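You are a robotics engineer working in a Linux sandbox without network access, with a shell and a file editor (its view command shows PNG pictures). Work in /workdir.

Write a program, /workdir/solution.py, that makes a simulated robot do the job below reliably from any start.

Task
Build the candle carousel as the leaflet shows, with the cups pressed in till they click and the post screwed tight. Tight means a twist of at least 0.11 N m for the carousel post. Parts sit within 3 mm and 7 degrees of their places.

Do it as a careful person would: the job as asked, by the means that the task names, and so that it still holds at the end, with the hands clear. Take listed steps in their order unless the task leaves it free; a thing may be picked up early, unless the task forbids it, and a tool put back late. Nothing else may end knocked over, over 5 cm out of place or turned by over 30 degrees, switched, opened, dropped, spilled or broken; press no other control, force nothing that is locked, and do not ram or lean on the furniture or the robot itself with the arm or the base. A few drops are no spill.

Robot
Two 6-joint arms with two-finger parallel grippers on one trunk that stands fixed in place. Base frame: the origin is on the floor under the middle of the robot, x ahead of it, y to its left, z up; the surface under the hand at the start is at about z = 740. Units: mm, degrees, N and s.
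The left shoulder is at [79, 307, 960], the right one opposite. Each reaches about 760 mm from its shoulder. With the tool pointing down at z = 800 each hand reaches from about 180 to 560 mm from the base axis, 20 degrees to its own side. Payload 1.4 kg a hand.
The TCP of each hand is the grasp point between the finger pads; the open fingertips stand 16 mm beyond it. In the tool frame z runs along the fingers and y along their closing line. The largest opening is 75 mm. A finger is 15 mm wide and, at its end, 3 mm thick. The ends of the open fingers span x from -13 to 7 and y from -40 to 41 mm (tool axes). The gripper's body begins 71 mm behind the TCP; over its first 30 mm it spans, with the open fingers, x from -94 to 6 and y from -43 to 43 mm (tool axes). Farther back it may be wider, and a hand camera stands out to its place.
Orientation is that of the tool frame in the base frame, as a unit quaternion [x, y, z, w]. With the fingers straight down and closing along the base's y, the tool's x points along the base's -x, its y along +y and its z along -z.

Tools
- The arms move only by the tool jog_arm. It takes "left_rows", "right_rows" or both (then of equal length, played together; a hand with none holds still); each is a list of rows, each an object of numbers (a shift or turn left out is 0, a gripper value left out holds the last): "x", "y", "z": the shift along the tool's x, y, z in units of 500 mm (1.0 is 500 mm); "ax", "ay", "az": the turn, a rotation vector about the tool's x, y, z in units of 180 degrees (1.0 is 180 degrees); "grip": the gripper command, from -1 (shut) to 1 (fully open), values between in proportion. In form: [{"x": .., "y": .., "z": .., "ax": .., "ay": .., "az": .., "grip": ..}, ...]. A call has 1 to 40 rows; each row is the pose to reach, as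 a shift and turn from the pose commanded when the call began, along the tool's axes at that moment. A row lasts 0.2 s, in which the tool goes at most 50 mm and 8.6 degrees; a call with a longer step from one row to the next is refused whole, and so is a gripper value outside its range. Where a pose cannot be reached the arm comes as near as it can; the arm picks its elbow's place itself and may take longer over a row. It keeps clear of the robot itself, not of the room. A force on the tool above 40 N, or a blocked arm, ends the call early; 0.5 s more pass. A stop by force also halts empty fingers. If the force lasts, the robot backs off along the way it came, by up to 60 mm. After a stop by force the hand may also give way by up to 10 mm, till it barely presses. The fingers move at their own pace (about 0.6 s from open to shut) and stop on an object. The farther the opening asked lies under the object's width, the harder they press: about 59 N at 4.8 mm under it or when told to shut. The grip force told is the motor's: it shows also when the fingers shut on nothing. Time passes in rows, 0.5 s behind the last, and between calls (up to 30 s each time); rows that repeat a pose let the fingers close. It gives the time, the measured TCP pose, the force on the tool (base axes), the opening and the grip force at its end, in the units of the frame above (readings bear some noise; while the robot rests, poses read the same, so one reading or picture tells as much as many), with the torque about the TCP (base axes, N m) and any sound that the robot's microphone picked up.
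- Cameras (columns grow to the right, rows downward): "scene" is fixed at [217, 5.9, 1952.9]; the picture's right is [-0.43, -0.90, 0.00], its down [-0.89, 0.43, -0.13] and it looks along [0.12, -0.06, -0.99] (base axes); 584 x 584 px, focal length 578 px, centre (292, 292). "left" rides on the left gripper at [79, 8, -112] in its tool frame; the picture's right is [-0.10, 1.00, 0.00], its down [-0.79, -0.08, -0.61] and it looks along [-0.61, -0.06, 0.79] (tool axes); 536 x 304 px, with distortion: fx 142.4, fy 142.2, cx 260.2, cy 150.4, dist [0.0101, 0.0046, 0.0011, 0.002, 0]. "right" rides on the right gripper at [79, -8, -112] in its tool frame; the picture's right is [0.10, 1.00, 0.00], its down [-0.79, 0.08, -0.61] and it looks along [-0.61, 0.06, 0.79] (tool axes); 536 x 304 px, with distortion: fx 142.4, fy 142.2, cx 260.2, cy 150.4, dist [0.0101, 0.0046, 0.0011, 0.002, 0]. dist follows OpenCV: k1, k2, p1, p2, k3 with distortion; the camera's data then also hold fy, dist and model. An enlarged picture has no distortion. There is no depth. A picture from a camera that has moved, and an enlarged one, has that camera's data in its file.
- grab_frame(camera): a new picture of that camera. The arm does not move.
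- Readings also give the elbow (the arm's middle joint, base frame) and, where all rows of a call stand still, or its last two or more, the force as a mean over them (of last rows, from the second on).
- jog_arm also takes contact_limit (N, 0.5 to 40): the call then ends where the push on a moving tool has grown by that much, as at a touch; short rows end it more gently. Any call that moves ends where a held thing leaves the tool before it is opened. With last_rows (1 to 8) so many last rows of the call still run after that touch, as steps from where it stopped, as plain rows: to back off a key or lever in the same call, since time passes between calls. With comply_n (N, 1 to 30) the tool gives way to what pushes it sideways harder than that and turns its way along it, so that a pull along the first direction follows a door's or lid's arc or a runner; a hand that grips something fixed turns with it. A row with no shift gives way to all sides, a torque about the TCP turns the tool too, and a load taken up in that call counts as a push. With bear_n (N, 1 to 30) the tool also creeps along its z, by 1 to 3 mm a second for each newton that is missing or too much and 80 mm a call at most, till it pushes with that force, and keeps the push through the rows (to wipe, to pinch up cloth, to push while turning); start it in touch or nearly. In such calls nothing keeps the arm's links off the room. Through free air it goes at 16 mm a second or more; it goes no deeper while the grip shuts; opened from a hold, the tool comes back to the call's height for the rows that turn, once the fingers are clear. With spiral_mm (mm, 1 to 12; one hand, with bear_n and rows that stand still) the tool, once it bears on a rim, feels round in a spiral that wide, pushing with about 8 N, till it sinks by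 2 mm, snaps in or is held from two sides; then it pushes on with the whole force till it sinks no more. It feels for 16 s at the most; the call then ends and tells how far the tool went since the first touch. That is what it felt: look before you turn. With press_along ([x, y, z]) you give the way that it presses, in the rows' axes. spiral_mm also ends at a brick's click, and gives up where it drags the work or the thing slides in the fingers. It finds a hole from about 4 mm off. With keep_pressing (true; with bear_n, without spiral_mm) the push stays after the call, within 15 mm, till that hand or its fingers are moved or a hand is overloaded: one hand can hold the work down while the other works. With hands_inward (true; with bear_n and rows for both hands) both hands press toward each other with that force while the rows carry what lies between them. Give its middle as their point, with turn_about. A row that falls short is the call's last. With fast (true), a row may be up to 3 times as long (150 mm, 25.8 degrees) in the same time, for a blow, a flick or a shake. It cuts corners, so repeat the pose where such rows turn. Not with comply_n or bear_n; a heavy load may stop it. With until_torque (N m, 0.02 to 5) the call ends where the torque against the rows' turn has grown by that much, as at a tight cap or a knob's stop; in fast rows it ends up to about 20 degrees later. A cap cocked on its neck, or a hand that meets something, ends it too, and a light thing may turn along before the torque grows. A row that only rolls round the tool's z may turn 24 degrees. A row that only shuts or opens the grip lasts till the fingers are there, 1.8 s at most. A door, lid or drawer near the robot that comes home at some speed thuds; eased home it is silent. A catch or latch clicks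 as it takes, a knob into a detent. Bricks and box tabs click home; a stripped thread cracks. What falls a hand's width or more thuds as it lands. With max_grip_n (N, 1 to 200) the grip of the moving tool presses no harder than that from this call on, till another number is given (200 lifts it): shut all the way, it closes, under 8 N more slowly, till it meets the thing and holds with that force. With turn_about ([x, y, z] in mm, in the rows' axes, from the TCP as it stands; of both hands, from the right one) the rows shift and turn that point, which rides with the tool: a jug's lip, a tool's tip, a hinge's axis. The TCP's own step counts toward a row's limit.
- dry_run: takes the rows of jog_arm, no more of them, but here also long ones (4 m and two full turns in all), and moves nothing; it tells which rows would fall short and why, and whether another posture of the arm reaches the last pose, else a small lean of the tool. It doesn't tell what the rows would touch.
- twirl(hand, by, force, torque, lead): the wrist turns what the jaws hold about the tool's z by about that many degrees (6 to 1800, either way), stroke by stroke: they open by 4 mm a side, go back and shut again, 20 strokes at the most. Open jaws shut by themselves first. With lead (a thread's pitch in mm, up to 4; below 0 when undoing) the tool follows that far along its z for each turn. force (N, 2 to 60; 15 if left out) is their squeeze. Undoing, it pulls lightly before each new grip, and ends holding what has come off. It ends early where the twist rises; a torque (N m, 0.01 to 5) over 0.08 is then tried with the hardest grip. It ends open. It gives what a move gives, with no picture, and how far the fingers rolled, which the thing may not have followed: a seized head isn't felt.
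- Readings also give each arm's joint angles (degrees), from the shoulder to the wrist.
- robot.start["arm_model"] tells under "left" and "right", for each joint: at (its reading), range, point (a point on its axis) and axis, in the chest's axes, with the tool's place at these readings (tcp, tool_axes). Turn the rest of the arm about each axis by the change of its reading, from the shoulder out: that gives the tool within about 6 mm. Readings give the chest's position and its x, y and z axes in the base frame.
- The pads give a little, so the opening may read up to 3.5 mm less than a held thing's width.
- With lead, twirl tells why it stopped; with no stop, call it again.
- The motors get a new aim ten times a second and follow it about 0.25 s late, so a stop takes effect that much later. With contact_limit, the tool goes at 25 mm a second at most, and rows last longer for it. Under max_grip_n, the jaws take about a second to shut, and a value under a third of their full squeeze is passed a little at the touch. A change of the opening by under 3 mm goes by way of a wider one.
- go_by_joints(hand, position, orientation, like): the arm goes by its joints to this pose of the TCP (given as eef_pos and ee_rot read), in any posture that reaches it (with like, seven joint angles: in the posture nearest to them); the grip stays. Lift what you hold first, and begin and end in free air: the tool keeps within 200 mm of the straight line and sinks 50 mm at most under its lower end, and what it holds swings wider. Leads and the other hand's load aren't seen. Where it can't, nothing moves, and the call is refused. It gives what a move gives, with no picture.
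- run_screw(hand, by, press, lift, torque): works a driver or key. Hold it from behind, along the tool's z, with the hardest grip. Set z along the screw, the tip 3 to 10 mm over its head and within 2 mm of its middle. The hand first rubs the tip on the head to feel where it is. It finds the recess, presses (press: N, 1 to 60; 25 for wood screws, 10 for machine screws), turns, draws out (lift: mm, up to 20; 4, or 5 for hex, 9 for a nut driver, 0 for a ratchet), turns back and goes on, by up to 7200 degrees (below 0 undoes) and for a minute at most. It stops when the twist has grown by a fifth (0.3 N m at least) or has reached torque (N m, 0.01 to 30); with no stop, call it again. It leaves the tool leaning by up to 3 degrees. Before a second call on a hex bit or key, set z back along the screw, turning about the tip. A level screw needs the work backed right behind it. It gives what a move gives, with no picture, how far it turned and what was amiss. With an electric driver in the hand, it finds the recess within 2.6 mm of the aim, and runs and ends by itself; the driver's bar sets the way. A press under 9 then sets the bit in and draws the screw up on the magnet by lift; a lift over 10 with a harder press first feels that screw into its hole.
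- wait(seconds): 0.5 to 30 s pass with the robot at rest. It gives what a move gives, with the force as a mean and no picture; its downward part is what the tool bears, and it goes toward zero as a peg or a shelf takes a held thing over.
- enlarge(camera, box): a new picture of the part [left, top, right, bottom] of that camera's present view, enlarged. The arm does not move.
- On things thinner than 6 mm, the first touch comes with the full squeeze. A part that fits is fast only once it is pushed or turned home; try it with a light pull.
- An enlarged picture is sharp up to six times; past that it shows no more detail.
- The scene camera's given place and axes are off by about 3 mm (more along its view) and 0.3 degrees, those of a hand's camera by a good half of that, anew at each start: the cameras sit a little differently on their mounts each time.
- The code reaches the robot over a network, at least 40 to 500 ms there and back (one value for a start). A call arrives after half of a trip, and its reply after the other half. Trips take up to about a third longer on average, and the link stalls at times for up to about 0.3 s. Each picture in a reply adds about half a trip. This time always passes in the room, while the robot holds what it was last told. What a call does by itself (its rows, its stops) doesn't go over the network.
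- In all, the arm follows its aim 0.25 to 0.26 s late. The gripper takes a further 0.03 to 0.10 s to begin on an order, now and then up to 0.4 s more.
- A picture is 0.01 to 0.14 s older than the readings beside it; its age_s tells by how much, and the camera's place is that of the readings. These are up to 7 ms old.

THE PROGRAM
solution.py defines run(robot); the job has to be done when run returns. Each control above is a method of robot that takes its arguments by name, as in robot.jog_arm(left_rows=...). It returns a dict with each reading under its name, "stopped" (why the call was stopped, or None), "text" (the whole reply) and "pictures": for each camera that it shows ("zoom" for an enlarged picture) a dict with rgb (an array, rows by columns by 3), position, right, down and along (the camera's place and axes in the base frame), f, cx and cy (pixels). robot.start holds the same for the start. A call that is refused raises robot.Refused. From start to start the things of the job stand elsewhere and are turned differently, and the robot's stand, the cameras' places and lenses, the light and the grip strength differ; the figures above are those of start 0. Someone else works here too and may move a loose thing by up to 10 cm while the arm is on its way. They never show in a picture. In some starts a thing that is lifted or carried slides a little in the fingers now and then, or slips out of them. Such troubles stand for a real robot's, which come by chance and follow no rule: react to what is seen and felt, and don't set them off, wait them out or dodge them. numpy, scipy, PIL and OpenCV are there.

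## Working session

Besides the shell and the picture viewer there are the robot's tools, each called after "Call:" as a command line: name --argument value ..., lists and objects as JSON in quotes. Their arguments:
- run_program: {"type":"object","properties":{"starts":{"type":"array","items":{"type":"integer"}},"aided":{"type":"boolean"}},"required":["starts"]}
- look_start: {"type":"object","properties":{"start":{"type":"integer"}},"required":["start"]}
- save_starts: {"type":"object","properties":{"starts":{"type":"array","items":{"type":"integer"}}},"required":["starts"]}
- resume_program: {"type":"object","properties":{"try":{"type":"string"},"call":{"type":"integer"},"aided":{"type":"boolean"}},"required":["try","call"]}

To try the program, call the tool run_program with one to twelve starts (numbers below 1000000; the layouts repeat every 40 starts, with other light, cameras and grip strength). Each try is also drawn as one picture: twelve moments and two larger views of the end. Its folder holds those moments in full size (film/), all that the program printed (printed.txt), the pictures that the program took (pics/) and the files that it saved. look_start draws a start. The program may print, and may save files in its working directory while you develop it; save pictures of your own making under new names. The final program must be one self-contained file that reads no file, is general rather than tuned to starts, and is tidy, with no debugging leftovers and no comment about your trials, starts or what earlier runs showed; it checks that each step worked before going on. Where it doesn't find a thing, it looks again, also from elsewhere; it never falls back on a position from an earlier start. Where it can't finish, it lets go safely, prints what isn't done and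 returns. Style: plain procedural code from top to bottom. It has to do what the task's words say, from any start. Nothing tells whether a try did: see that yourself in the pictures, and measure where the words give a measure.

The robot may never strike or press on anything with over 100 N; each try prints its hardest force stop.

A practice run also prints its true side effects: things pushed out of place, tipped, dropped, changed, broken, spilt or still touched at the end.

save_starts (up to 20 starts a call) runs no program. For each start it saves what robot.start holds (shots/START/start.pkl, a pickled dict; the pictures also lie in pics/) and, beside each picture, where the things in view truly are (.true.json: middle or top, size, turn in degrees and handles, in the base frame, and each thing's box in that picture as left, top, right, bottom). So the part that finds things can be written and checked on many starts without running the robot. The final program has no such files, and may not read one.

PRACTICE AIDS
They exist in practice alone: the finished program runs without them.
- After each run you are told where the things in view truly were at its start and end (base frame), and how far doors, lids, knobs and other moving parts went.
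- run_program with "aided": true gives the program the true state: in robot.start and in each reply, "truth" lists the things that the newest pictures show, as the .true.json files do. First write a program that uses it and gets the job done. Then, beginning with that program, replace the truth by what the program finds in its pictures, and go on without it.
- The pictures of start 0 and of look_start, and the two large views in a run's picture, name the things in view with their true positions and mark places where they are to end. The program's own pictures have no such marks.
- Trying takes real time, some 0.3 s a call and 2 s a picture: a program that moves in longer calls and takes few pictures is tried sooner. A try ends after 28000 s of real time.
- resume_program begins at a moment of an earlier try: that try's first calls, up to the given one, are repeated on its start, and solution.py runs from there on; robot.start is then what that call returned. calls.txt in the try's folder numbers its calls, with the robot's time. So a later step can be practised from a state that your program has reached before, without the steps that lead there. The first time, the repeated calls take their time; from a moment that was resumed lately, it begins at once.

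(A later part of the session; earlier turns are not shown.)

```bash
cd /workdir; cat src/7_hands.py
```

```text
# ---------------------------------------------------------------- watching the work

def joint_model(group):
    """The shape of the first of these things together with the others."""
    frame = inv(group[0]["pose"])
    solids = [solid for thing in group for solid in moved(MODELS[thing["kind"]]["solids"], frame @ thing["pose"])]
    return make_model(solids, MODELS[group[0]["kind"]]["holes"], 2.0)


def find(thing, picture, reach=5.0, turns=()):
    """The pose and quality with which a thing shows in a picture, near where it is expected or turned by these angles.

    Where cups cover some of the base's holes, a turn of the base counts only if the cups bear it out.
    """
    pose, group = thing["pose"], [thing] + [cup for cup in done_of("cup") if cup["on"] is thing]
    level = thing["kind"] not in ("vane", "candle") and tilt_of(pose) < 4 and (thing["done"] or not thing["on"])
    prior = shift(*pose[:3, 3]) @ turn(Z, yaw_of(pose)) if level else pose
    spread = (4, 4, 1, 0.15, 0.15, 2) if level else (4, 4, 1, 1.5, 1.5, 2)
    guesses = [prior] + [prior @ turn(Z, degrees) for degrees in turns]
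    for radius in np.arange(6.5, reach, 6.5):
        guesses += list(shift(*ring(radius, count=int(radius)).T) @ prior)
    pose, quality = best_fit(MODELS[thing["kind"]], guesses, picture, spread, 5, others(thing))
    turned = yaw_of(inv(prior) @ pose)
    if len(group) > 1 and abs(turned) > 1:
        pose, _ = best_fit(joint_model(group), [pose, pose @ turn(Z, -turned)], picture, spread, 3, others(*group))
    return pose, quality


def measure(thing, picture, reach=5.0, turns=()):
    """Correct a thing's pose by a picture, and the carousel's too if it is built in; tells whether it shows."""
    pose, quality = find(thing, picture, reach, turns)
    shows = quality > GOOD_FIT - 0.06 * (thing["kind"] == "hub")
    if shows:
        if thing["done"]:
            relocate(root_of(thing), shift(*(pose - thing["pose"])[:3, 3]) @ root_of(thing)["pose"])
        relocate(thing, pose)
    return shows


def sight(hand, thing, reach=5.0, turns=()):
    if state[hand]["load"]:
        relocate(state[hand]["load"], load_pose(hand))
    if not any(measure(thing, snap(hand, corners_of(thing), far + 3), far, turns) for far in (reach, 2 * reach)):
        thing["unsure"] = True
        raise Trouble(f"the {thing['kind']} is not where it was seen")


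def load_pose(hand):
    return tool_of(hand) @ state[hand]["in hand"]


def holds(hand):
    return -4.5 < opening_of(hand) - state[hand]["width"] < 2


def sight_load(hand):
    """Find how the part sits between the fingers, where it may have slid or turned; tells whether it shows."""
    arm = state[hand]
    part = arm["load"]
    if not holds(hand):
        raise Trouble(f"the {part['kind']} has slipped from the fingers")
    relocate(part, load_pose(hand))
    picture = snap(hand, corners_of(part), 12)
    pads, model, riders = picture["tool"] @ shift(z=10), MODELS[part["kind"]], with_riders(part)[1:]
    results = []
    for slides, pitches in (((0, -5, 5), (0, -10, 10)), ((-9, -3, 3, 9), np.arange(-60, 61, 15))):
        for x, z, pitch in zip(*grid(slides, slides, pitches)):
            guess = pads @ shift(x, 0, z) @ turn(Y, pitch) @ shift(z=-10) @ arm["in hand"]
            pose, quality = fit(model, guess, picture, (2, 0.6, 2, 1, 3, 1.5), 3, riders, pads)
            results.append((quality - 0.03 * bool(results), pose))
        quality, pose = max(results, key=lambda result: result[0])
        if quality > 0.7:
            break
    if quality > GOOD_FIT:
        arm["in hand"] = inv(picture["tool"]) @ pose
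        relocate(part, pose)
    arm["misses"] += quality <= GOOD_FIT
    return quality > GOOD_FIT


def view(thing, distance, again=False):
    """Bring a free hand's camera over a thing; again means from elsewhere than the last times, or with the other hand.

    From straight above, a fallen cup would look the same both ways up, and an upright candle much like an empty hole.
    """
    slant = {"cup": 42 * ("cup" in state["fallen"]), "candle": 25 * (tilt_of(thing["pose"]) < 30)}.get(thing["kind"], 0)
    earlier = thing["views"] = thing["views"][-3:] if again else []
    options = []
    for hand in HANDS:
        postures = [joints for side, joints in earlier if side == hand]
        cost, joints = viewpoint(hand, middle_of(thing), distance, postures, slant, thing)
        cost += stretch(hand, middle_of(thing), 330) / 4 + 10 * len(postures) + 1000 * bool(state[hand]["load"])
        options.append((cost, hand, joints))
    _, hand, joints = min(options, key=lambda option: option[0])
    earlier.append((hand, go_to(hand, joints)))
    return hand


def match_riders(thing, picture):
    """Turn the base or the hub to where it fits a picture best with what it carries; tells whether it shows."""
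    rotor = [rider for hub in all_of("hub") if hub is not thing for rider in with_riders(hub)]
    group = [member for member in with_riders(thing) if not any(member is one for one in rotor)]
    model, turns = joint_model(group), np.arange(0.0, 360, 10)
    fits = [fit(model, thing["pose"] @ turn(Z, degrees), picture, (4, 4, 2, 0.5, 0.5, 5), 6, others(*group))
            for degrees in turns]
    pose, quality = fits[np.argmax([quality for _, quality in fits] + 0.03 * np.cos(np.radians(turns)))]
    log('riders', thing["kind"], 'q %.2f' % quality, 'turn %.0f' % yaw_of(inv(thing["pose"]) @ pose))  # DEV
    if quality > GOOD_FIT:
        relocate(thing, thing["pose"] @ turn(Z, yaw_of(inv(thing["pose"]) @ pose)))
    return quality > GOOD_FIT


def look_for(thing, reach, again=False):
    """Look at a thing from close by, and search for it this far round where it is thought to be."""
    kind, before = thing["kind"], thing["pose"]
    picture = snap(view(thing, 130 + MODELS[kind]["radius"] + 1.3 * reach, again), corners_of(thing), reach)
    if thing["on"]:
        return (kind != "hub" or match_riders(thing, picture)) and measure(thing, picture, 10)
    yaws = np.array(RESTING[kind][0][1], float)
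    ways = [(shift(*-before[:2, 3]) @ before, yaws - yaws[len(yaws) // 2])]
    if len(with_riders(thing)) == 1:
        ways += resting_ways(kind, picture, middle_of(thing), apart_from(thing), reach)
    pose, quality = recognise(kind, picture, middle_of(thing), apart_from(thing), reach, ways)
    laden = kind == "base" and len(done_of("cup")) > 0
    if quality > CLUES[kind][4] - 0.25 * laden:
        relocate(thing, shift(*pose[:3, 3]) @ turn(Z, yaw_of(pose)) if kind == "base" else pose)
        if not laden or match_riders(thing, picture):
            return True
        relocate(thing, before)
    return False


def search(thing):
    """Look for a loose thing that is not where it was seen: round about, then all over the table."""
    kind, riders = thing["kind"], with_riders(thing)
    if look_for(thing, 130) and look_for(thing, 20):
        return True
    state["fallen"].add(kind)
    if look_for(thing, 130, True) and look_for(thing, 20):
        return True
    pictures = table_pictures(0)
    things[:] = others(*riders)
    try:
        found = find_all({kind: len(all_of(kind)) + 1}, pictures)
        pose = things.pop()["pose"] if found else thing["pose"]
    finally:
        things.extend(riders)
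    relocate(thing, pose)
    if found and (look_for(thing, 20) or look_for(thing, 20, True)):
        return True
    state["in vain"].append(middle_of(thing))
    return False


def on_table(part):
    """A part's pose if it had fallen straight down."""
    return shift(z=TABLE - corners_of(part)[:, 2].min()) @ part["pose"]


def come_loose(part):
    """Note that a part is out of its place with all that sat on it, and may lie any way round."""
    for rider in with_riders(part):
        rider.update(on=None, seat=None, done=False, fast=False, unsure=True)
        state["fallen"].add(rider["kind"])


def strayed(part):
    """Whether a part that does not show in its place is found elsewhere; if so, it is noted there."""
    state["fallen"].add(part["kind"])
    double = add_thing(part["kind"], on_table(part))
    try:
        found = search(double)
    finally:
        things[:] = others(double)
    if found:
        come_loose(part)
        part["pose"] = double["pose"]
    return found


def measure_neighbours(part):
    """From where a part was last looked at, measure the things so close to it that they bear on how it can be taken."""
    hand, balls = part["views"][-1][0], part_balls(part["kind"], part["pose"])
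    for thing in others(part, *all_of("leaflet")):
        if not thing["on"] and model_gaps(balls.T[None, :3], balls[:, 3], placed([thing]), 35)[0] < 35:
            measure(thing, snap(hand, corners_of(thing), 18), 15)


def inspect(thing):
    """Find a thing's pose anew, searching for it if it has gone."""
    if not look_for(thing, 20, thing["failures"] > 0):
        if thing["on"]:
            root = root_of(thing)
            if not look_for(root, 20):
                look_for(root, 130, True)
            if not (look_for(thing, 20, True) or look_for(thing, 20, True)):
                strayed(thing)
        elif not (look_for(thing, 20, True) or search(thing)):
            raise Trouble(f"a {thing['kind']} was not found")
    if thing["kind"] in PARTS and not thing["on"]:
        measure_neighbours(thing)
    thing["unsure"] = False


def check_seat(hand, part):
    """Look whether a part sits in its seat, from where the hand is or from elsewhere; if not, it is to do again."""
    kind, seen_amiss = part["kind"], 0
    mark = part if kind == "hub" else part["on"]
    for look in range(4):
        if look:
            hand = view(part, 190, look > 1)
        if measure(mark, snap(hand, corners_of(mark), 13), 10):
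            if mark is part:
                return
            goal = seat_pose(kind, part["on"], part["seat"])
            relocate(part, goal @ turn(Z, yaw_of(inv(goal) @ part["pose"])) if kind != "vane" else goal @ DROOP)
            pose, quality = find(part, snap(hand, corners_of(part)), 8)
            error = inv(goal) @ pose
            log('sits', kind, 'q %.2f' % quality, error[:3, 3], 'tilt %.1f' % tilt_of(error))  # DEV
            sits = norm(error[:2, 3]) < 5 and abs(error[2, 3]) < PARTS[kind]["within"] and tilt_of(error) < 10
            if quality > GOOD_FIT and sits:
                return
            seen_amiss += quality > 0.8
    if seen_amiss > 1:
        come_loose(part)
    elif not strayed(part):
        return
    raise Trouble(f"a {kind} does not sit well")


# ---------------------------------------------------------------- taking and placing

def approach(hand, part, grasp, width, hover):
    """Bring the open fingers round a part, correcting by the camera on the way down."""
    set_fingers(hand, width + FINGER_ROOM)
    go_to(hand, joints_for(hand, raised(part["pose"] @ grasp, hover)))
    state[hand].update(width=width, hover=hover, top=tool_of(hand)[2, 3])
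    sight(hand, part, 10)
    settle(hand, raised(part["pose"] @ grasp, hover - 4), 3, 25)
    settle(hand, raised(part["pose"] @ grasp, 14), 3)
    if screened(part, put(tool_of(hand), [state[hand]["mount"][:3, 3]]))[0] < 0.7:
        sight(hand, part)
    settle(hand, part["pose"] @ grasp, 1.0)


def rise(hand):
    """Go back up to the height from which the hand came down, or as far as the arm reaches."""
    top, state[hand]["top"] = state[hand]["top"], None
    if top is not None:
        path = line_to(hand, raised(tool_of(hand), max(0.0, top - tool_of(hand)[2, 3])))
        drive(hand, path[joint_room(hand, path) > 0], 12.0)


def clasp(hand, part):
    set_fingers(hand, 0)
    if not holds(hand):
        raise Trouble(f"the fingers missed the {part['kind']}")


def unclasp(hand):
    relax(hand)
    state[hand]["load"] = None
    set_fingers(hand, state[hand]["width"] + FINGER_ROOM)


def comes_along(hand, rack, slot, aside):
    """Whether the camera shows that a rack has been lifted and taken aside by the slot this far from its middle."""
    picture = snap(hand, put(rack["pose"], slab((slot - 70, slot + 70), (-20, 30), (0, 45))))
    far_end = -np.copysign(RACK_END, slot)
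    along, share = grid((0, -5, 5), (0, 0.5, 1))
    swing = np.degrees(share * aside / (slot - far_end))
    guesses = rack["pose"] @ shift(far_end + along) @ turn(Z, swing) @ turn(Y, -1.4 * swing) @ shift(-far_end)
    pose, quality = best_fit(MODELS[rack["kind"]], guesses, picture, (3, 3, 3, 3, 2, 2), 5, others(rack))
    log('rack q %.2f' % quality, (put(inv(rack["pose"]) @ pose, [(slot, 0, 26)]) - [slot, 0, 26])[0].round(1));overlay(picture, [(MODELS[rack["kind"]], pose)], f"{picture.get('id', 0):04d}_0_rack {quality:.2f}")  # DEV
    return quality > 0.3 and put(inv(rack["pose"]) @ pose, [(slot, 0, 26)])[0, Y] > aside / 2


def draw_out(hand, vane, rack):
    """Ease a vane out of its slot with a wobble; drawn straight, it may jam there and take the rack along."""
    grasp, peg = inv(vane["pose"]) @ tool_of(hand), put(vane["pose"], [(0, 0, -6)])[0]
    slot = RACK_SLOTS[np.argmin(abs(RACK_SLOTS - put(inv(rack["pose"]), [peg])[0, X]))]
    relocate(rack, shift(*peg) @ turn(Z, yaw_of(rack["pose"])) @ shift(-slot, 0, -19.6))
    upright = shift(*peg) @ turn(Z, yaw_of(vane["pose"])) @ turn(Y, 1.5)
    start, phase, aside = upright @ shift(z=6) @ grasp, np.linspace(0, 1, 33)[1:], 13
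    move(hand, start, 3.0)
    for wobble in (2.5, 4, 5.5):
        roll, pitch, yaw = wobble * np.sin(2 * np.pi * np.outer((3, 4, 5), phase))
        poses = shift(z=13 * phase) @ upright @ turn(X, roll) @ turn(Y, pitch) @ turn(Z, yaw) @ shift(z=6)
        drive(hand, reachable(hand, joints_for(hand, poses @ grasp)), 6.0)
        move(hand, shift(z=20) @ start, 4.0)
        move(hand, shift(*aside * rack["pose"][:2, Y], 20) @ start, 4.0)
        vane["pose"] = tool_of(hand) @ inv(grasp)
        if not comes_along(hand, rack, slot, aside):
            return
        move(hand, shift(z=20) @ start, 4.0)
        move(hand, start, 3.0)
    vane.update(pose=tool_of(hand) @ inv(grasp), unsure=True)
    raise Trouble("a vane sticks in its rack")


def pick(hand, part, grasp, width, hover):
    approach(hand, part, grasp, width, hover)
    clasp(hand, part)
    for rack in all_of("vane rack") if part["kind"] == "vane" and tilt_of(part["pose"]) < 12 else ():
        if np.all(abs(put(inv(rack["pose"]), [part["pose"][:3, 3]])[0] - [0, 0, 26]) < [RACK_END, 20, 8]):
            draw_out(hand, part, rack)
    part.update(on=None, seat=None)
    state[hand].update({"load": part, "in hand": inv(grasp), "misses": 0})
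    state.update({"hub turns": 0, "clicked": False})
    rise(hand)
    sight_load(hand)


def bring_over(hand, goal):
    arm = state[hand]
    go_to(hand, joints_for(hand, raised(goal @ inv(arm["in hand"]), arm["hover"])))
    arm["top"] = tool_of(hand)[2, 3]


def set_down(hand, goal):
    """Put the part in the hand on the table, by feel if it does not show."""
    arm = state[hand]
    part = arm["load"]
    bring_over(hand, goal)
    sight_load(hand)
    settle(hand, raised(goal @ inv(arm["in hand"]), 8), 2.5, 12 + 5 * arm["misses"])
    move(hand, goal @ inv(arm["in hand"]), 3.0, 1.5)
    relocate(part, shift(*(load_pose(hand) - goal)[:2, 3]) @ goal)
    part["moves"] += 1
    unclasp(hand)
    rise(hand)


def nudge(part, hand, start, end, width, outcome):
    """Shift a part that cannot be taken as it lies along the table, with the fingers shut behind it or on it."""
    part["moves"] += 1
    set_fingers(hand, width + FINGER_ROOM, 10)
    go_to(hand, joints_for(hand, raised(start, 35)))
    planned = middle_of(part)
    measure(part, snap(hand, corners_of(part), 13), 10)
    error = shift(*middle_of(part) - planned)
    state[hand].update(width=width, top=tool_of(hand)[2, 3])
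    part["unsure"] = True
    settle(hand, error @ start, 2.0)
    set_fingers(hand, 0, 10)
    move(hand, error @ end, 6.0)
    relocate(part, outcome)
    set_fingers(hand, width + FINGER_ROOM, 10)
    move(hand, error @ shift(*(start - end)[:3, 3] / 10) @ end)
    rise(hand)


def peek(hand, post):
    """The hub in the hand hides the post, so swing the arm aside for a look, ending with its play on the way back."""
    arm = state[hand]
    move(hand, shift(z=arm["top"] - tool_of(hand)[2, 3]) @ tool_of(hand))
    joints = joints_of(hand)
    swings = np.outer([-1, 1], np.eye(6)[0]) * np.degrees(80 / norm((post["pose"] - arm_root(hand))[:2, 3]))
    swings = np.vstack([swings, joints_for(hand, shift(*ring(80, count=12).T) @ tool_of(hand)) - joints])
    swings = swings[joint_room(hand, joints + 1.3 * swings) > 0]
    gaps = gaps_at(hand, joints + 1.3 * swings, carried_by(hand), others(arm["load"]))[:, 0]
    ahead, beside, _ = put(inv(tool_at(hand, joints + swings)), [middle_of(post)])[:, 0].T
    hidden = lack(np.maximum(ahead, abs(beside)), 70) - ahead / 20
    swing = swings[np.argmin(hidden + 20 * lack(gaps, 15) + norm(swings[:, 1:], axis=1) / 3)]
    drive(hand, [joints + 1.3 * swing, joints + swing], 20.0)
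    try:
        sight(hand, post["on"], 10)
        sight(hand, post)
    finally:
        drive(hand, [joints], 20.0)


def line_up(hand, support, seat, height, within, reach=5.0):
    """Hold the part this high above its seat, correcting by what the camera shows of its support."""
    for look in range(4):
        if support["kind"] != "post":
            sight(hand, support, reach)
        elif not look:
            peek(hand, support)
        goal = support["pose"] @ shift(z=height) @ seat
        error = as_step(inv(goal) @ load_pose(hand))
        if norm(error[:2]) < within and abs(error[2]) < 3 and norm(error[3:]) < 2:
            return
        settle(hand, goal @ inv(state[hand]["in hand"]), 9, 9)


def height_over(hand, support, seat, force):
    """How far the pressed part is above its seat; for the post, which must not be let go early, the camera tells."""
    pose, quality = find(support, snap(hand, corners_of(support))) if support["kind"] == "base" else (None, 0)
    log('height by readings %.1f' % ((load_pose(hand) - support["pose"] @ seat)[2, 3] + ARM_FLEX * force))  # DEV
    if quality > GOOD_FIT:
        return (load_pose(hand) - pose @ seat)[2, 3]
    return (load_pose(hand) - support["pose"] @ seat)[2, 3] + ARM_FLEX * force


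def push_home(hand, part, support, seat):
    """Lower the part into its seat and press it; tells whether it went in, as a cup shows by its click.

    The soft arm gives way sideways when it is sent deeper than it can go, so it is aimed anew at the height reached.
    """
    kind = part["kind"]
    goal = support["pose"] @ seat @ inv(state[hand]["in hand"])
    move(hand, goal, 3.0, 0.0)
    for force in PARTS[kind]["push"] * np.array([1, 1.4, 1.8]):
        gap = (tool_of(hand) - goal)[2, 3]
        if gap > 2.5:
            move(hand, shift(z=gap - 1) @ goal, 3.0, 0.0)
        drive(hand, [], 3.0, force)
        part["fast"] = kind == "cup" and state["clicked"]
        height = np.nan if kind == "cup" else height_over(hand, support, seat, force)
        log('pushed', kind, force, 'gap %.1f height %.1f' % (gap, height), 'clicks', state["clicked"], state["reading"][hand + "_contact_force"])  # DEV
        if part["fast"] or -8 < height < PARTS[kind]["within"]:
            return True
    return False


def insert(hand, goal, support, number):
    """Put the part in the hand into a seat; if it catches on the rim, lift it and try again a little aside."""
    arm = state[hand]
    part = arm["load"]
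    kind, seat = part["kind"], inv(support["pose"]) @ goal
    low = PARTS[kind]["depth"] + 7
    bring_over(hand, goal)
    sight_load(hand)
    line_up(hand, support, seat, arm["hover"] - 4, 2.5, 10)
    for aside in shift(*np.vstack([np.zeros((2, 3)), ring(2.0, count=4)]).T):
        settle(hand, support["pose"] @ shift(z=low) @ seat @ inv(arm["in hand"]), 9, 9)
        if not sight_load(hand):
            raise Trouble(f"the {kind} does not show between the fingers")
        line_up(hand, support, aside @ seat, low, 0.8)
        if push_home(hand, part, support, aside @ seat):
            unclasp(hand)
            relocate(part, support["pose"] @ seat)
            part.update(on=support, seat=number, done=kind != "post")
            rise(hand)
            return
        relax(hand)
    arm["misses"] += 1
    support["unsure"] = True
    raise Trouble(f"the {kind} does not go into its seat")


def press_again(cup):
    """Press a cup that stands in its seat, in case it is the one that has popped out."""
    cup["presses"] += 1
    hand, grasp, width = plan_press(cup)
    approach(hand, cup, grasp, width, HOVER["cup"])
    clasp(hand, cup)
    for force in PARTS["cup"]["push"] * np.array([1, 1.4]):
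        if unclicked() > 0:
            drive(hand, [], 3.0, force)
    log('pressed again', cup["seat"], hand, 'unclicked', unclicked())  # DEV
    unclasp(hand)
    rise(hand)


def stroke(hand, thing, grasps, force, **options):
    """Take hold of a thing, turn it along a row of grasps and let go.

    Tells whether the twist rose and stopped the turn, and how far the hand hung back as it set off.
    """
    clasp(hand, thing)
    tools = thing["pose"] @ grasps
    path = reachable(hand, joints_for(hand, shift(*(tool_of(hand) - tools[0])[:3, 3]) @ tools))
    drive(hand, path[1:3], 4.0, force)
    lag = as_step(tool_of(hand) @ inv(tool_at(hand, path[:3][-1])))[5]
    stopped = follow(hand, path[3:], 4.0, force, **options)
    unclasp(hand)
    if stopped and "torque" not in stopped:
        raise Trouble(f"the {hand} arm was stopped: {stopped}")
    return bool(stopped), lag


def screw(post):
    """Turn the post home stroke by stroke, pressing so that the base stays put, till the twist rises twice running."""
    base = post["on"]
    hand, grasps, width = plan_stroke(post, -200)
    log('strokes', hand, len(grasps), tilt_of(grasps[0]))  # DEV
    approach(hand, post, grasps[0], width, HOVER["post"])
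    tight = 0
    for _ in range(3 + 450 // len(grasps)):
        yaw = yaw_of(base["pose"])
        stopped, lag = stroke(hand, post, grasps, 14.0, until_torque=0.18)
        sight(hand, base, 8, np.arange(-45.0, 45, 7.5))
        slip = wrap(yaw_of(base["pose"]) - yaw)
        tight = tight + 1 if stopped or abs(slip) > 10 else tight + 0.5 if lag > 1.8 else 0
        post["pose"] = post["pose"] @ turn(Z, -slip)
        sight(hand, post)
        height = (post["pose"] - base["pose"])[2, 3]
        log('stroke', 'stopped' * bool(stopped), 'lag %.1f slip %.1f' % (lag, slip), 'height %.1f' % height)  # DEV
        if tight >= 2 and height < 2:
            post.update(pose=base["pose"].copy(), done=True, fast=True)
            rise(hand)
            return
        path = reachable(hand, joints_for(hand, post["pose"] @ grasps))
        drive(hand, path[np.argmin(norm(path - joints_of(hand), axis=1))::-1], 20.0)
        sight(hand, post)
        settle(hand, post["pose"] @ grasps[0], 1.5)
    raise Trouble("the post does not get tight")


def turn_hub(hub, degrees):
    state["hub turns"] += 1
    hand, grasps, width = plan_stroke(hub, degrees)
    approach(hand, hub, grasps[0], width, HOVER["hub"])
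    hub["unsure"] = True
    stroke(hand, hub, grasps, 0.0)
    relocate(hub, hub["pose"] @ grasps[-1] @ inv(grasps[0]))
    hub["unsure"] = False
    rise(hand)
    sight(hand, hub, 5, (-8, 8))
```

```bash
cd /workdir; head -c 600 runs/054_start34/calls.txt; echo; sed -n 95,175p runs/054_start34/calls.txt | cut -c1-260
```

```text
1 1.3 s jog_arm
2 2.6 s jog_arm
3 4.5 s jog_arm
4 8.0 s jog_arm
5 8.9 s jog_arm
6 12.2 s jog_arm
7 12.4 s enlarge
8 13.7 s jog_arm
9 16.8 s jog_arm
10 20.0 s jog_arm
11 20.2 s enlarge
12 20.6 s enlarge
13 23.4 s jog_arm
14 23.6 s enlarge
15 27.3 s jog_arm
16 27.5 s enlarge
17 33.3 s jog_arm
18 33.6 s enlarge
19 40.1 s jog_arm
20 43.4 s jog_arm
21 43.6 s enlarge
22 49.7 s jog_arm
23 49.9 s enlarge
24 57.9 s jog_arm
25 58.1 s enlarge
26 65.7 s jog_arm
27 65.9 s enlarge
28 73.3 s jog_arm
29 78.1 s jog_arm
30 78.3 s enlarge
31 86.1 s jog_arm
32 88.1 s jog_arm
33 88.3 s enlarge
34 88.6 s enlarge
35
95 252.1 s jog_arm
96 252.3 s enlarge
97 253.7 s jog_arm
98 254.8 s jog_arm
99 255.0 s enlarge
100 256.3 s jog_arm
101 257.4 s jog_arm
102 259.5 s jog_arm
103 259.7 s enlarge
104 261.4 s jog_arm
105 262.5 s jog_arm
106 263.6 s jog_arm
107 264.7 s jog_arm
108 267.2 s jog_arm
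109 270.0 s wait
110 273.1 s jog_arm
111 273.3 s enlarge
112 280.0 s jog_arm
113 280.2 s enlarge
114 285.2 s jog_arm
115 285.3 s enlarge
116 290.1 s jog_arm
117 290.3 s enlarge
118 295.7 s jog_arm
119 295.8 s enlarge
120 296.1 s enlarge
121 298.3 s jog_arm
122 298.5 s enlarge
123 298.8 s enlarge
124 303.2 s jog_arm
125 303.4 s enlarge
126 303.7 s enlarge
127 306.3 s jog_arm
128 311.0 s jog_arm
129 311.2 s enlarge
130 311.5 s enlarge
131 314.1 s jog_arm
132 314.2 s enlarge
133 314.5 s enlarge
134 317.3 s jog_arm
135 317.4 s enlarge
136 317.7 s enlarge
137 327.4 s jog_arm
138 330.7 s jog_arm
139 330.9 s enlarge
140 331.2 s enlarge
141 333.9 s jog_arm
142 334.1 s enlarge
143 334.4 s enlarge
144 340.8 s jog_arm
145 340.9 s enlarge
146 341.3 s enlarge
147 345.7 s jog_arm
148 348.8 s jog_arm
149 349.0 s enlarge
150 349.3 s enlarge
151 352.6 s jog_arm
152 352.7 s enlarge
153 353.0 s enlarge
154 357.5 s jog_arm
155 357.7 s enlarge
156 358.0 s enlarge
157 371.5 s jog_arm
158 374.6 s jog_arm
159 374.8 s enlarge
160 375.0 s enlarge
161 378.3 s jog_arm
162 378.5 s enlarge
163 379.1 s enlarge
164 381.9 s jog_arm
165 382.1 s enlarge
166 382.3 s enlarge
167 386.0 s jog_arm
168 388.0 s jog_arm
169 388.2 s enlarge
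170 388.6 s enlarge
171 390.6 s jog_arm
172 390.8 s enlarge
173 391.2 s enlarge
174 393.8 s jog_arm
175 394.0 s enlarge
```

```bash
cd /workdir; cat src/4_arm.py
```

```text
# ---------------------------------------------------------------- moving an arm

FRICTION = np.array([0.13, 0.25, 0.2, 0.2, 0.17, 0.2])      # how far each joint stays behind its command
STIFFNESS = np.array([80.0, 80, 80, 11, 10, 10])            # N m per radian
ARM_FLEX = 0.2                                              # mm per N that the readings do not show
FULL_OPENING = 75.0


def call(control, **arguments):
    """Use one of the robot's controls, and keep count of the cups that are heard to click in or to pop out."""
    state["reading"] = getattr(state["robot"], control)(**arguments)
    for sound in re.findall("snap|click|pop", state["reading"]["text"].partition("heard:")[2]):
        state["clicked"] = sound != "pop"
        state["clicks"] += 1 if state["clicked"] else -1
    return state["reading"]


def joints_of(hand):
    return np.delete(state["reading"][hand + "_joint angles"], 2) + state[hand]["offsets"]


def tool_of(hand):
    return tool_at(hand, joints_of(hand))


def opening_of(hand):
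    return state["reading"][hand + "_grip_width"]


def row_of(pose):
    step = as_step(pose)
    return dict(zip(("x", "y", "z", "ax", "ay", "az"), map(float, np.r_[step[:3] / 500, step[3:] / 180])))


def subdivide(hand, path, millimetres, degrees):
    """Cut a path of joint angles into steps in which the tool goes no farther than this."""
    fine = [np.asarray(path[0])]
    for start, end in zip(path, path[1:]):
        tools = tool_at(hand, np.linspace(start, end, 9))
        steps = inv(tools[:-1]) @ tools[1:]
        angles = Rotation.from_matrix(steps[:, :3, :3]).magnitude()
        count = 8 * max(norm(steps[:, :3, 3], axis=1).max() / millimetres, np.degrees(angles.max()) / degrees)
        fine += list(np.linspace(start, end, int(count) + 2)[1:])
    return np.array(fine)


def give(hand, joints, force):
    """How far the soft joints must be sent beyond a posture, to press straight down with the fingertips."""
    nudged = tool_at(hand, joints[..., None, :] + np.vstack([np.zeros(6), np.eye(6) * 0.01]))
    heights = put(nudged, [(0, 0, 10)])[..., 0, 2] / 1000
    return np.degrees(force * (heights[..., :1] - heights[..., 1:]) / np.radians(0.01) / STIFFNESS)


def aim_of(hand):
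    """The posture that the next move starts from: in free air the measured one, in touch the one last aimed at."""
    return joints_of(hand) if state[hand]["force"] is None else state[hand]["aim"]


def follow(hand, path, pace=35.0, force=None, **options):
    """Drive through these joint angles, making up for the joints' friction; in touch, press down with a force."""
    arm = state[hand]
    path = subdivide(hand, [aim_of(hand), *path], pace, min(6.5, pace))
    pushes = give(hand, path, force or 0.0)
    ramp = int(np.ceil(abs((force or 0.0) - (arm["force"] or 0.0)) / 2))
    pushes = np.vstack([np.linspace(arm["push"], pushes[0], ramp + 1), pushes[1:]])
    path = np.vstack([np.tile(path[0], (ramp, 1)), path])
    for first in range(0, len(path) - 1, 36):
        origin = inv(tool_at(hand, path[first] - arm["offsets"] + arm["slack"] + arm["push"]))
        rows = []
        for k in range(first + 1, min(first + 37, len(path))):
            slack = np.clip(arm["slack"] + 3 * (path[k] - path[k - 1]), -FRICTION, FRICTION)
            rows.append(row_of(origin @ tool_at(hand, path[k] - arm["offsets"] + slack + pushes[k])))
            arm.update(aim=path[k], slack=slack, push=pushes[k], force=force)
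        if call("jog_arm", **{hand + "_rows": rows + rows[-1:]}, **options)["stopped"]:
            arm.update(slack=np.zeros(6), push=np.zeros(6), force=None)
            return state["reading"]["stopped"]
    return None


def line_to(hand, goal):
    """The joint angles along a straight move of the tool."""
    start = tool_at(hand, aim_of(hand))
    step = as_step(inv(start) @ goal)
    count = int(max(norm(step[:3]) / 8, norm(step[3:]) / 4)) + 1
    return joints_for(hand, np.array([start @ from_step(step * (k + 1) / count) for k in range(count)]))


def reachable(hand, joints):
    if not np.all(joint_room(hand, joints) > 0):
        raise Trouble(f"the work is out of the {hand} arm's reach")
    return joints


def drive(hand, path, pace, force=None):
    stopped = follow(hand, path, pace, force)
    if stopped:
        raise Trouble(f"the {hand} arm was stopped: {stopped}")


def move(hand, goal, pace=12.0, force=None):
    drive(hand, reachable(hand, line_to(hand, goal)), pace, force)


def settle(hand, goal, within, blocked=6.0):
    """Move straight, then correct by the readings; if the hand stays far behind, something is in its way."""
    for _ in range(3):
        move(hand, goal)
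        miss = norm((tool_of(hand) - goal)[:3, 3] * [1, 1, 0.6])
        if miss > blocked:
            state[hand]["force"] = 0.0
            relax(hand)
            raise Trouble(f"something is in the way of the {hand} hand")
        if miss < within:
            return


def relax(hand):
    """Take the push off the hand, leaving it where it has got to."""
    if state[hand]["force"] is not None:
        follow(hand, [joints_of(hand)], 12.0)


def set_fingers(hand, opening, squeeze=200):
    grip = float(np.clip(2 * opening / FULL_OPENING - 1, -1, 1))
    call("jog_arm", **{hand + "_rows": [dict(grip=grip)]}, max_grip_n=squeeze)
    return opening_of(hand)


# ---------------------------------------------------------------- keeping clear

SHELF_MARGIN = 12.0     # how far the arm's own control keeps from the front of the shelf that carries the arms
SHELF = MODELS["shelf"] = make_model(
    [(slab((-80, 160 + SHELF_MARGIN), (-430, 430), (812, 877)), "dark"),
     (lathe((45, 877), (45, 1500), count=12), "dark")]
    + [(lathe((58, 877), (58, 1015), count=12) + [60, y, 0], "dark") for y in (-300, 300)], step=30)
FOREARM_BALLS = np.array([(0, 0, 0, 48)] + [(x, 0, ELBOW_OFFSET, 42) for x in (20, 70, 120, 170, 210)], float)
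WRIST_BALLS = np.array([(0, -22, 0, 44), (0, 22, 0, 44), (25, 0, 55, 46), (WRIST, 0, 55, 40), (WRIST, 0, 0, 40)]
                       + [(WRIST + x, y, 80, 22) for x, y, _ in ring(19, count=6)], float)
BODY_BALLS = np.array([(x, y, -80, 16) for x in (-72, -44, -16) for y in (-33, -11, 11, 33)]
                      + [(x, y, z, 7.5) for x in (-88, -1) for y in np.linspace(-39, 39, 8) for z in (-64, -78)]
                      + [(-78, y, -100, 16) for y in (-10, 10)] + [(-44, 0, z, 33) for z in (-110, -138)], float)
CAMERA_BALLS = np.array([(x, 0, -122, 6) for x in range(-5, 70, 12)] + [(86, 0, -122, 11)], float)


def finger_balls(opening):
    """Balls (x, y, z, radius) that fill the fingers, in the tool frame."""
    balls = []
    for z in (14.8, 12.5, 10, 7, 4, 0, -4, -9, -15, -22, -30, -40, -50, -60):
        back = np.interp(z, (-57, -45, -12, 14, 16), (-90, -64, -30, -8, -6))
        inner, outer = np.interp(z, (-60, -12, 14), (2.3, 0.7, 0.25)), np.interp(z, (-60, -12, 15), (27, 7.4, 2.7))
        radius = (outer - inner) / 2
        for x in np.linspace(back + radius, 6.3 - radius, 2 + int((6.3 - back - 2 * radius) / max(4, 1.7 * radius))):
            balls += [(x, side * (opening / 2 + inner + radius), z, radius) for side in (-1, 1)]
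    return np.array(balls)


def hand_balls(hand, opening):
    """The whole hand, thickened the more the farther from the fingertips."""
    balls = np.vstack([finger_balls(opening), BODY_BALLS, CAMERA_BALLS + [0, 8 * SIDE[hand], 0, 0]])
    balls[:, 3] += np.interp(norm(balls[:, :3] - [0, 0, 14], axis=1), (0, 60, 160), (0, 1.8, 10))
    return balls


def part_balls(kind, in_hand):
    points = MODELS[kind]["point"]
    points = put(in_hand, points[np.unique(np.round(points / 5), axis=0, return_index=True)[1]])
    return np.c_[points, np.ones(len(points))]


def centres_of(frames, balls):
    """Where the balls' centres lie with each of the frames; the array runs over frames, axes and balls."""
    return (frames[..., :3, :].reshape(-1, 4) @ np.c_[balls[:, :3], np.ones(len(balls))].T).reshape(-1, 3, len(balls))


def arm_balls(hand, joints, carried):
    """Centres and radii of the balls that fill forearm, wrist and what the wrist carries."""
    _, fore, wrist, tool = links(hand, joints)
    groups = (fore, FOREARM_BALLS), (wrist, WRIST_BALLS), (tool, carried)
    centres = np.concatenate([centres_of(*group) for group in groups], 2)
    return centres, np.concatenate([balls[:, 3] for _, balls in groups])


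def model_gaps(centres, radii, obstacles, far=25.0):
    """For each set of balls, its gap to the nearest of the obstacles (model, pose), as far as this matters."""
    gaps = np.full(len(centres), float(far))
    lows, highs = centres - (radii + far), centres + (radii + far)
    set_low, set_high, ball_low, ball_high = lows.min(2), highs.max(2), lows.min(0).T, highs.max(0).T
    for model, pose in obstacles:
        for (corners, _), planes in zip(model["solids"], model["planes"]):
            corners = put(pose, corners)
            low, high = corners.min(0), corners.max(0)
            balls = np.flatnonzero(np.all((ball_high > low) & (ball_low < high), 1))
            if len(balls):
                sets = np.flatnonzero(np.all((set_high > low) & (set_low < high), 1))
                near = abs(centres[sets][:, :, balls] - (low + high)[:, None] / 2) - (high - low)[:, None] / 2
                row, ball = np.nonzero(near.max(1) < radii[balls] + far)
                row, ball, planes = sets[row], balls[ball], planes @ inv(pose)
                distances = np.max(planes[:, :3] @ centres[row, :, ball].T + planes[:, 3:], 0)
                np.minimum.at(gaps, row, distances - radii[ball])
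    return gaps


def placed(some_things):
    return [(MODELS[thing["kind"]], thing["pose"]) for thing in some_things]


def other_hand(hand):
    return HANDS[1 - HANDS.index(hand)]


def parked(hand):
    return joints_for(hand, shift(300, 390 * SIDE[hand], 1060) @ pointing(20 * SIDE[hand], 20))


def gaps_at(hand, joints, carried, around, other_joints=None, far=25.0):
    """For each posture, the arm's gap to things, wall and robot, and its height over the table."""
    centres, radii = arm_balls(hand, joints, carried)
    heights = np.min(centres[:, Z] - radii, 1) - state["floor"]
    shelf = model_gaps(centres, radii, [(SHELF, np.eye(4))], far)
    gaps = np.min([model_gaps(centres, radii, placed(around), far), np.maximum(shelf, shelf / 5),
                   state["wall"] - np.max(centres[:, Y] + radii, 1)], 0)
    centres, radii = centres[:, :, radii > 14], radii[radii > 14]
    other = other_hand(hand)
    other_joints = parked(other) if other_joints is None else other_joints
    other_centres, other_radii = arm_balls(other, other_joints, hand_balls(other, FULL_OPENING))
    low, high = (centres - radii).min(2), (centres + radii).max(2)
    for centre, radius in zip(other_centres[0].T[other_radii > 14], other_radii[other_radii > 14] + 30):
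        sets = np.flatnonzero(np.maximum(low - centre, centre - high).max(1) < radius + far)
        gaps[sets] = np.minimum(gaps[sets], np.min(norm(centres[sets] - centre[:, None], axis=1) - radii, 1) - radius)
    upper = links(hand, joints)[0]
    own = centres[:, :, len(FOREARM_BALLS):] - upper[:, :3, 3:]
    own -= upper[:, :3, 2:3] * np.clip(np.sum(own * upper[:, :3, 2:3], 1, keepdims=True), 0, UPPER_ARM)
    gaps = np.minimum(gaps, np.min(norm(own, axis=1) - radii[len(FOREARM_BALLS):], 1) - 45)
    return np.c_[gaps, heights]


def carried_by(hand):
    arm = state[hand]
    load = [part_balls(rider["kind"], arm["in hand"] @ inv(arm["load"]["pose"]) @ rider["pose"])
            for rider in (with_riders(arm["load"]) if arm["load"] else [])]
    return np.vstack([hand_balls(hand, opening_of(hand))] + load)


def joint_room(hand, joints):
    """How many degrees a posture is from the nearest joint limit or the stretched elbow, as read and as it truly is."""
    arm = state[hand]
    both = np.array([joints - arm["offsets"], joints_for(hand, shift(*arm["root"]) @ tool_at(hand, joints))])
    room = np.minimum(both - JOINT_LOW, JOINT_HIGH - both).min(-1)
    return np.nan_to_num(np.minimum(room, 0.55 * (both[..., 2] - 27)).min(0), nan=-1.0)


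def route(hand, goal):
    """A path of joint angles through free air to the goal posture; where none has wide gaps, narrower ones will do."""
    start, carried, around = joints_of(hand), carried_by(hand), apart_from(state[hand]["load"])
    ends, other_joints = np.array([start, goal]), joints_of(other_hand(hand))
    end_tools, end_gaps = tool_at(hand, ends), gaps_at(hand, ends, carried, around, other_joints)

    def clear(joints, caution=1.0):
        """Close to an end that is tight itself, less is asked for."""
        away = np.maximum(norm(tool_at(hand, joints)[:, None, :3, 3] - end_tools[:, :3, 3], axis=2) - 12, 0)
        wanted = np.min(end_gaps - 1.5 / caution + caution * away[..., None] * [0.12, 0.4], 1)
        wanted = np.minimum(wanted, caution * np.array([16, 60]))
        return np.all(gaps_at(hand, joints, carried, around, other_joints, 17) >= wanted, 1)

    if clear(subdivide(hand, ends, 8, 3)).all():
        return [goal]
    sideways = shift(*np.vstack([np.zeros(3), ring(50, count=6)]).T)[:, None, None]
    rises = sideways @ shift(z=np.array([10.0, 30, 60, 110, 170, 240]))[:, None] @ end_tools
    backs = end_tools @ shift(z=-np.array([30.0, 70, 130]))[:, None]
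    nodes = np.vstack([joints_for(hand, rises[0]).reshape(-1, 6), joints_for(hand, backs).reshape(-1, 6)])
    for count, scatter, caution in ((40, 10, 1), (120, 18, 1), (150, 14, 0.6), (300, 25, 0.35)):
        between = start + dice.uniform(-0.1, 1.1, (count, 1)) * (goal - start)
        nodes = np.vstack([nodes, between + dice.normal([0, -scatter, -scatter / 2, 0, 0, 0], scatter, (count, 6))])
        nodes = np.vstack([nodes, joints_for(hand, rises[1:]).reshape(-1, 6)]) if count == 120 else nodes
        points = nodes[joint_room(hand, nodes) > 2]
        points = np.vstack([ends, points[clear(points, caution)] if len(points) else points])
        lengths = norm((points[:, None] - points) * [1, 1, 0.8, 0.5, 0.5, 0.4], axis=2) + 5
        lengths += lengths ** 2 / (200 * caution ** 2) * (count > 40)
        checked = set()
        while len(checked) < 2 * count:
            before = dijkstra(lengths, indices=0, return_predecessors=True)[1]
            if before[1] < 0:
                break
            chain = [1]
            while chain[0] != 0:
                chain.insert(0, before[chain[0]])
            for edge in zip(chain, chain[1:]):
                if edge not in checked:
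                    checked.add(edge)
                    if not clear(subdivide(hand, points[list(edge)], 8, 3), caution).all():
                        lengths[edge] = lengths[edge[::-1]] = np.inf
                        break
            else:
                log('route', count, len(chain)) if count > 40 else 0  # DEV
                return list(points[chain[1:]])
    raise Trouble(f"no free way for the {hand} arm")


def travel(hand, goal):
    """Take the arm through free air to the goal posture."""
    drive(hand, route(hand, reachable(hand, goal)), 35.0 if state[hand]["load"] is None else 25.0)


def park(hand):
    if norm(joints_of(hand) - parked(hand)) > 12:
        travel(hand, parked(hand))
```

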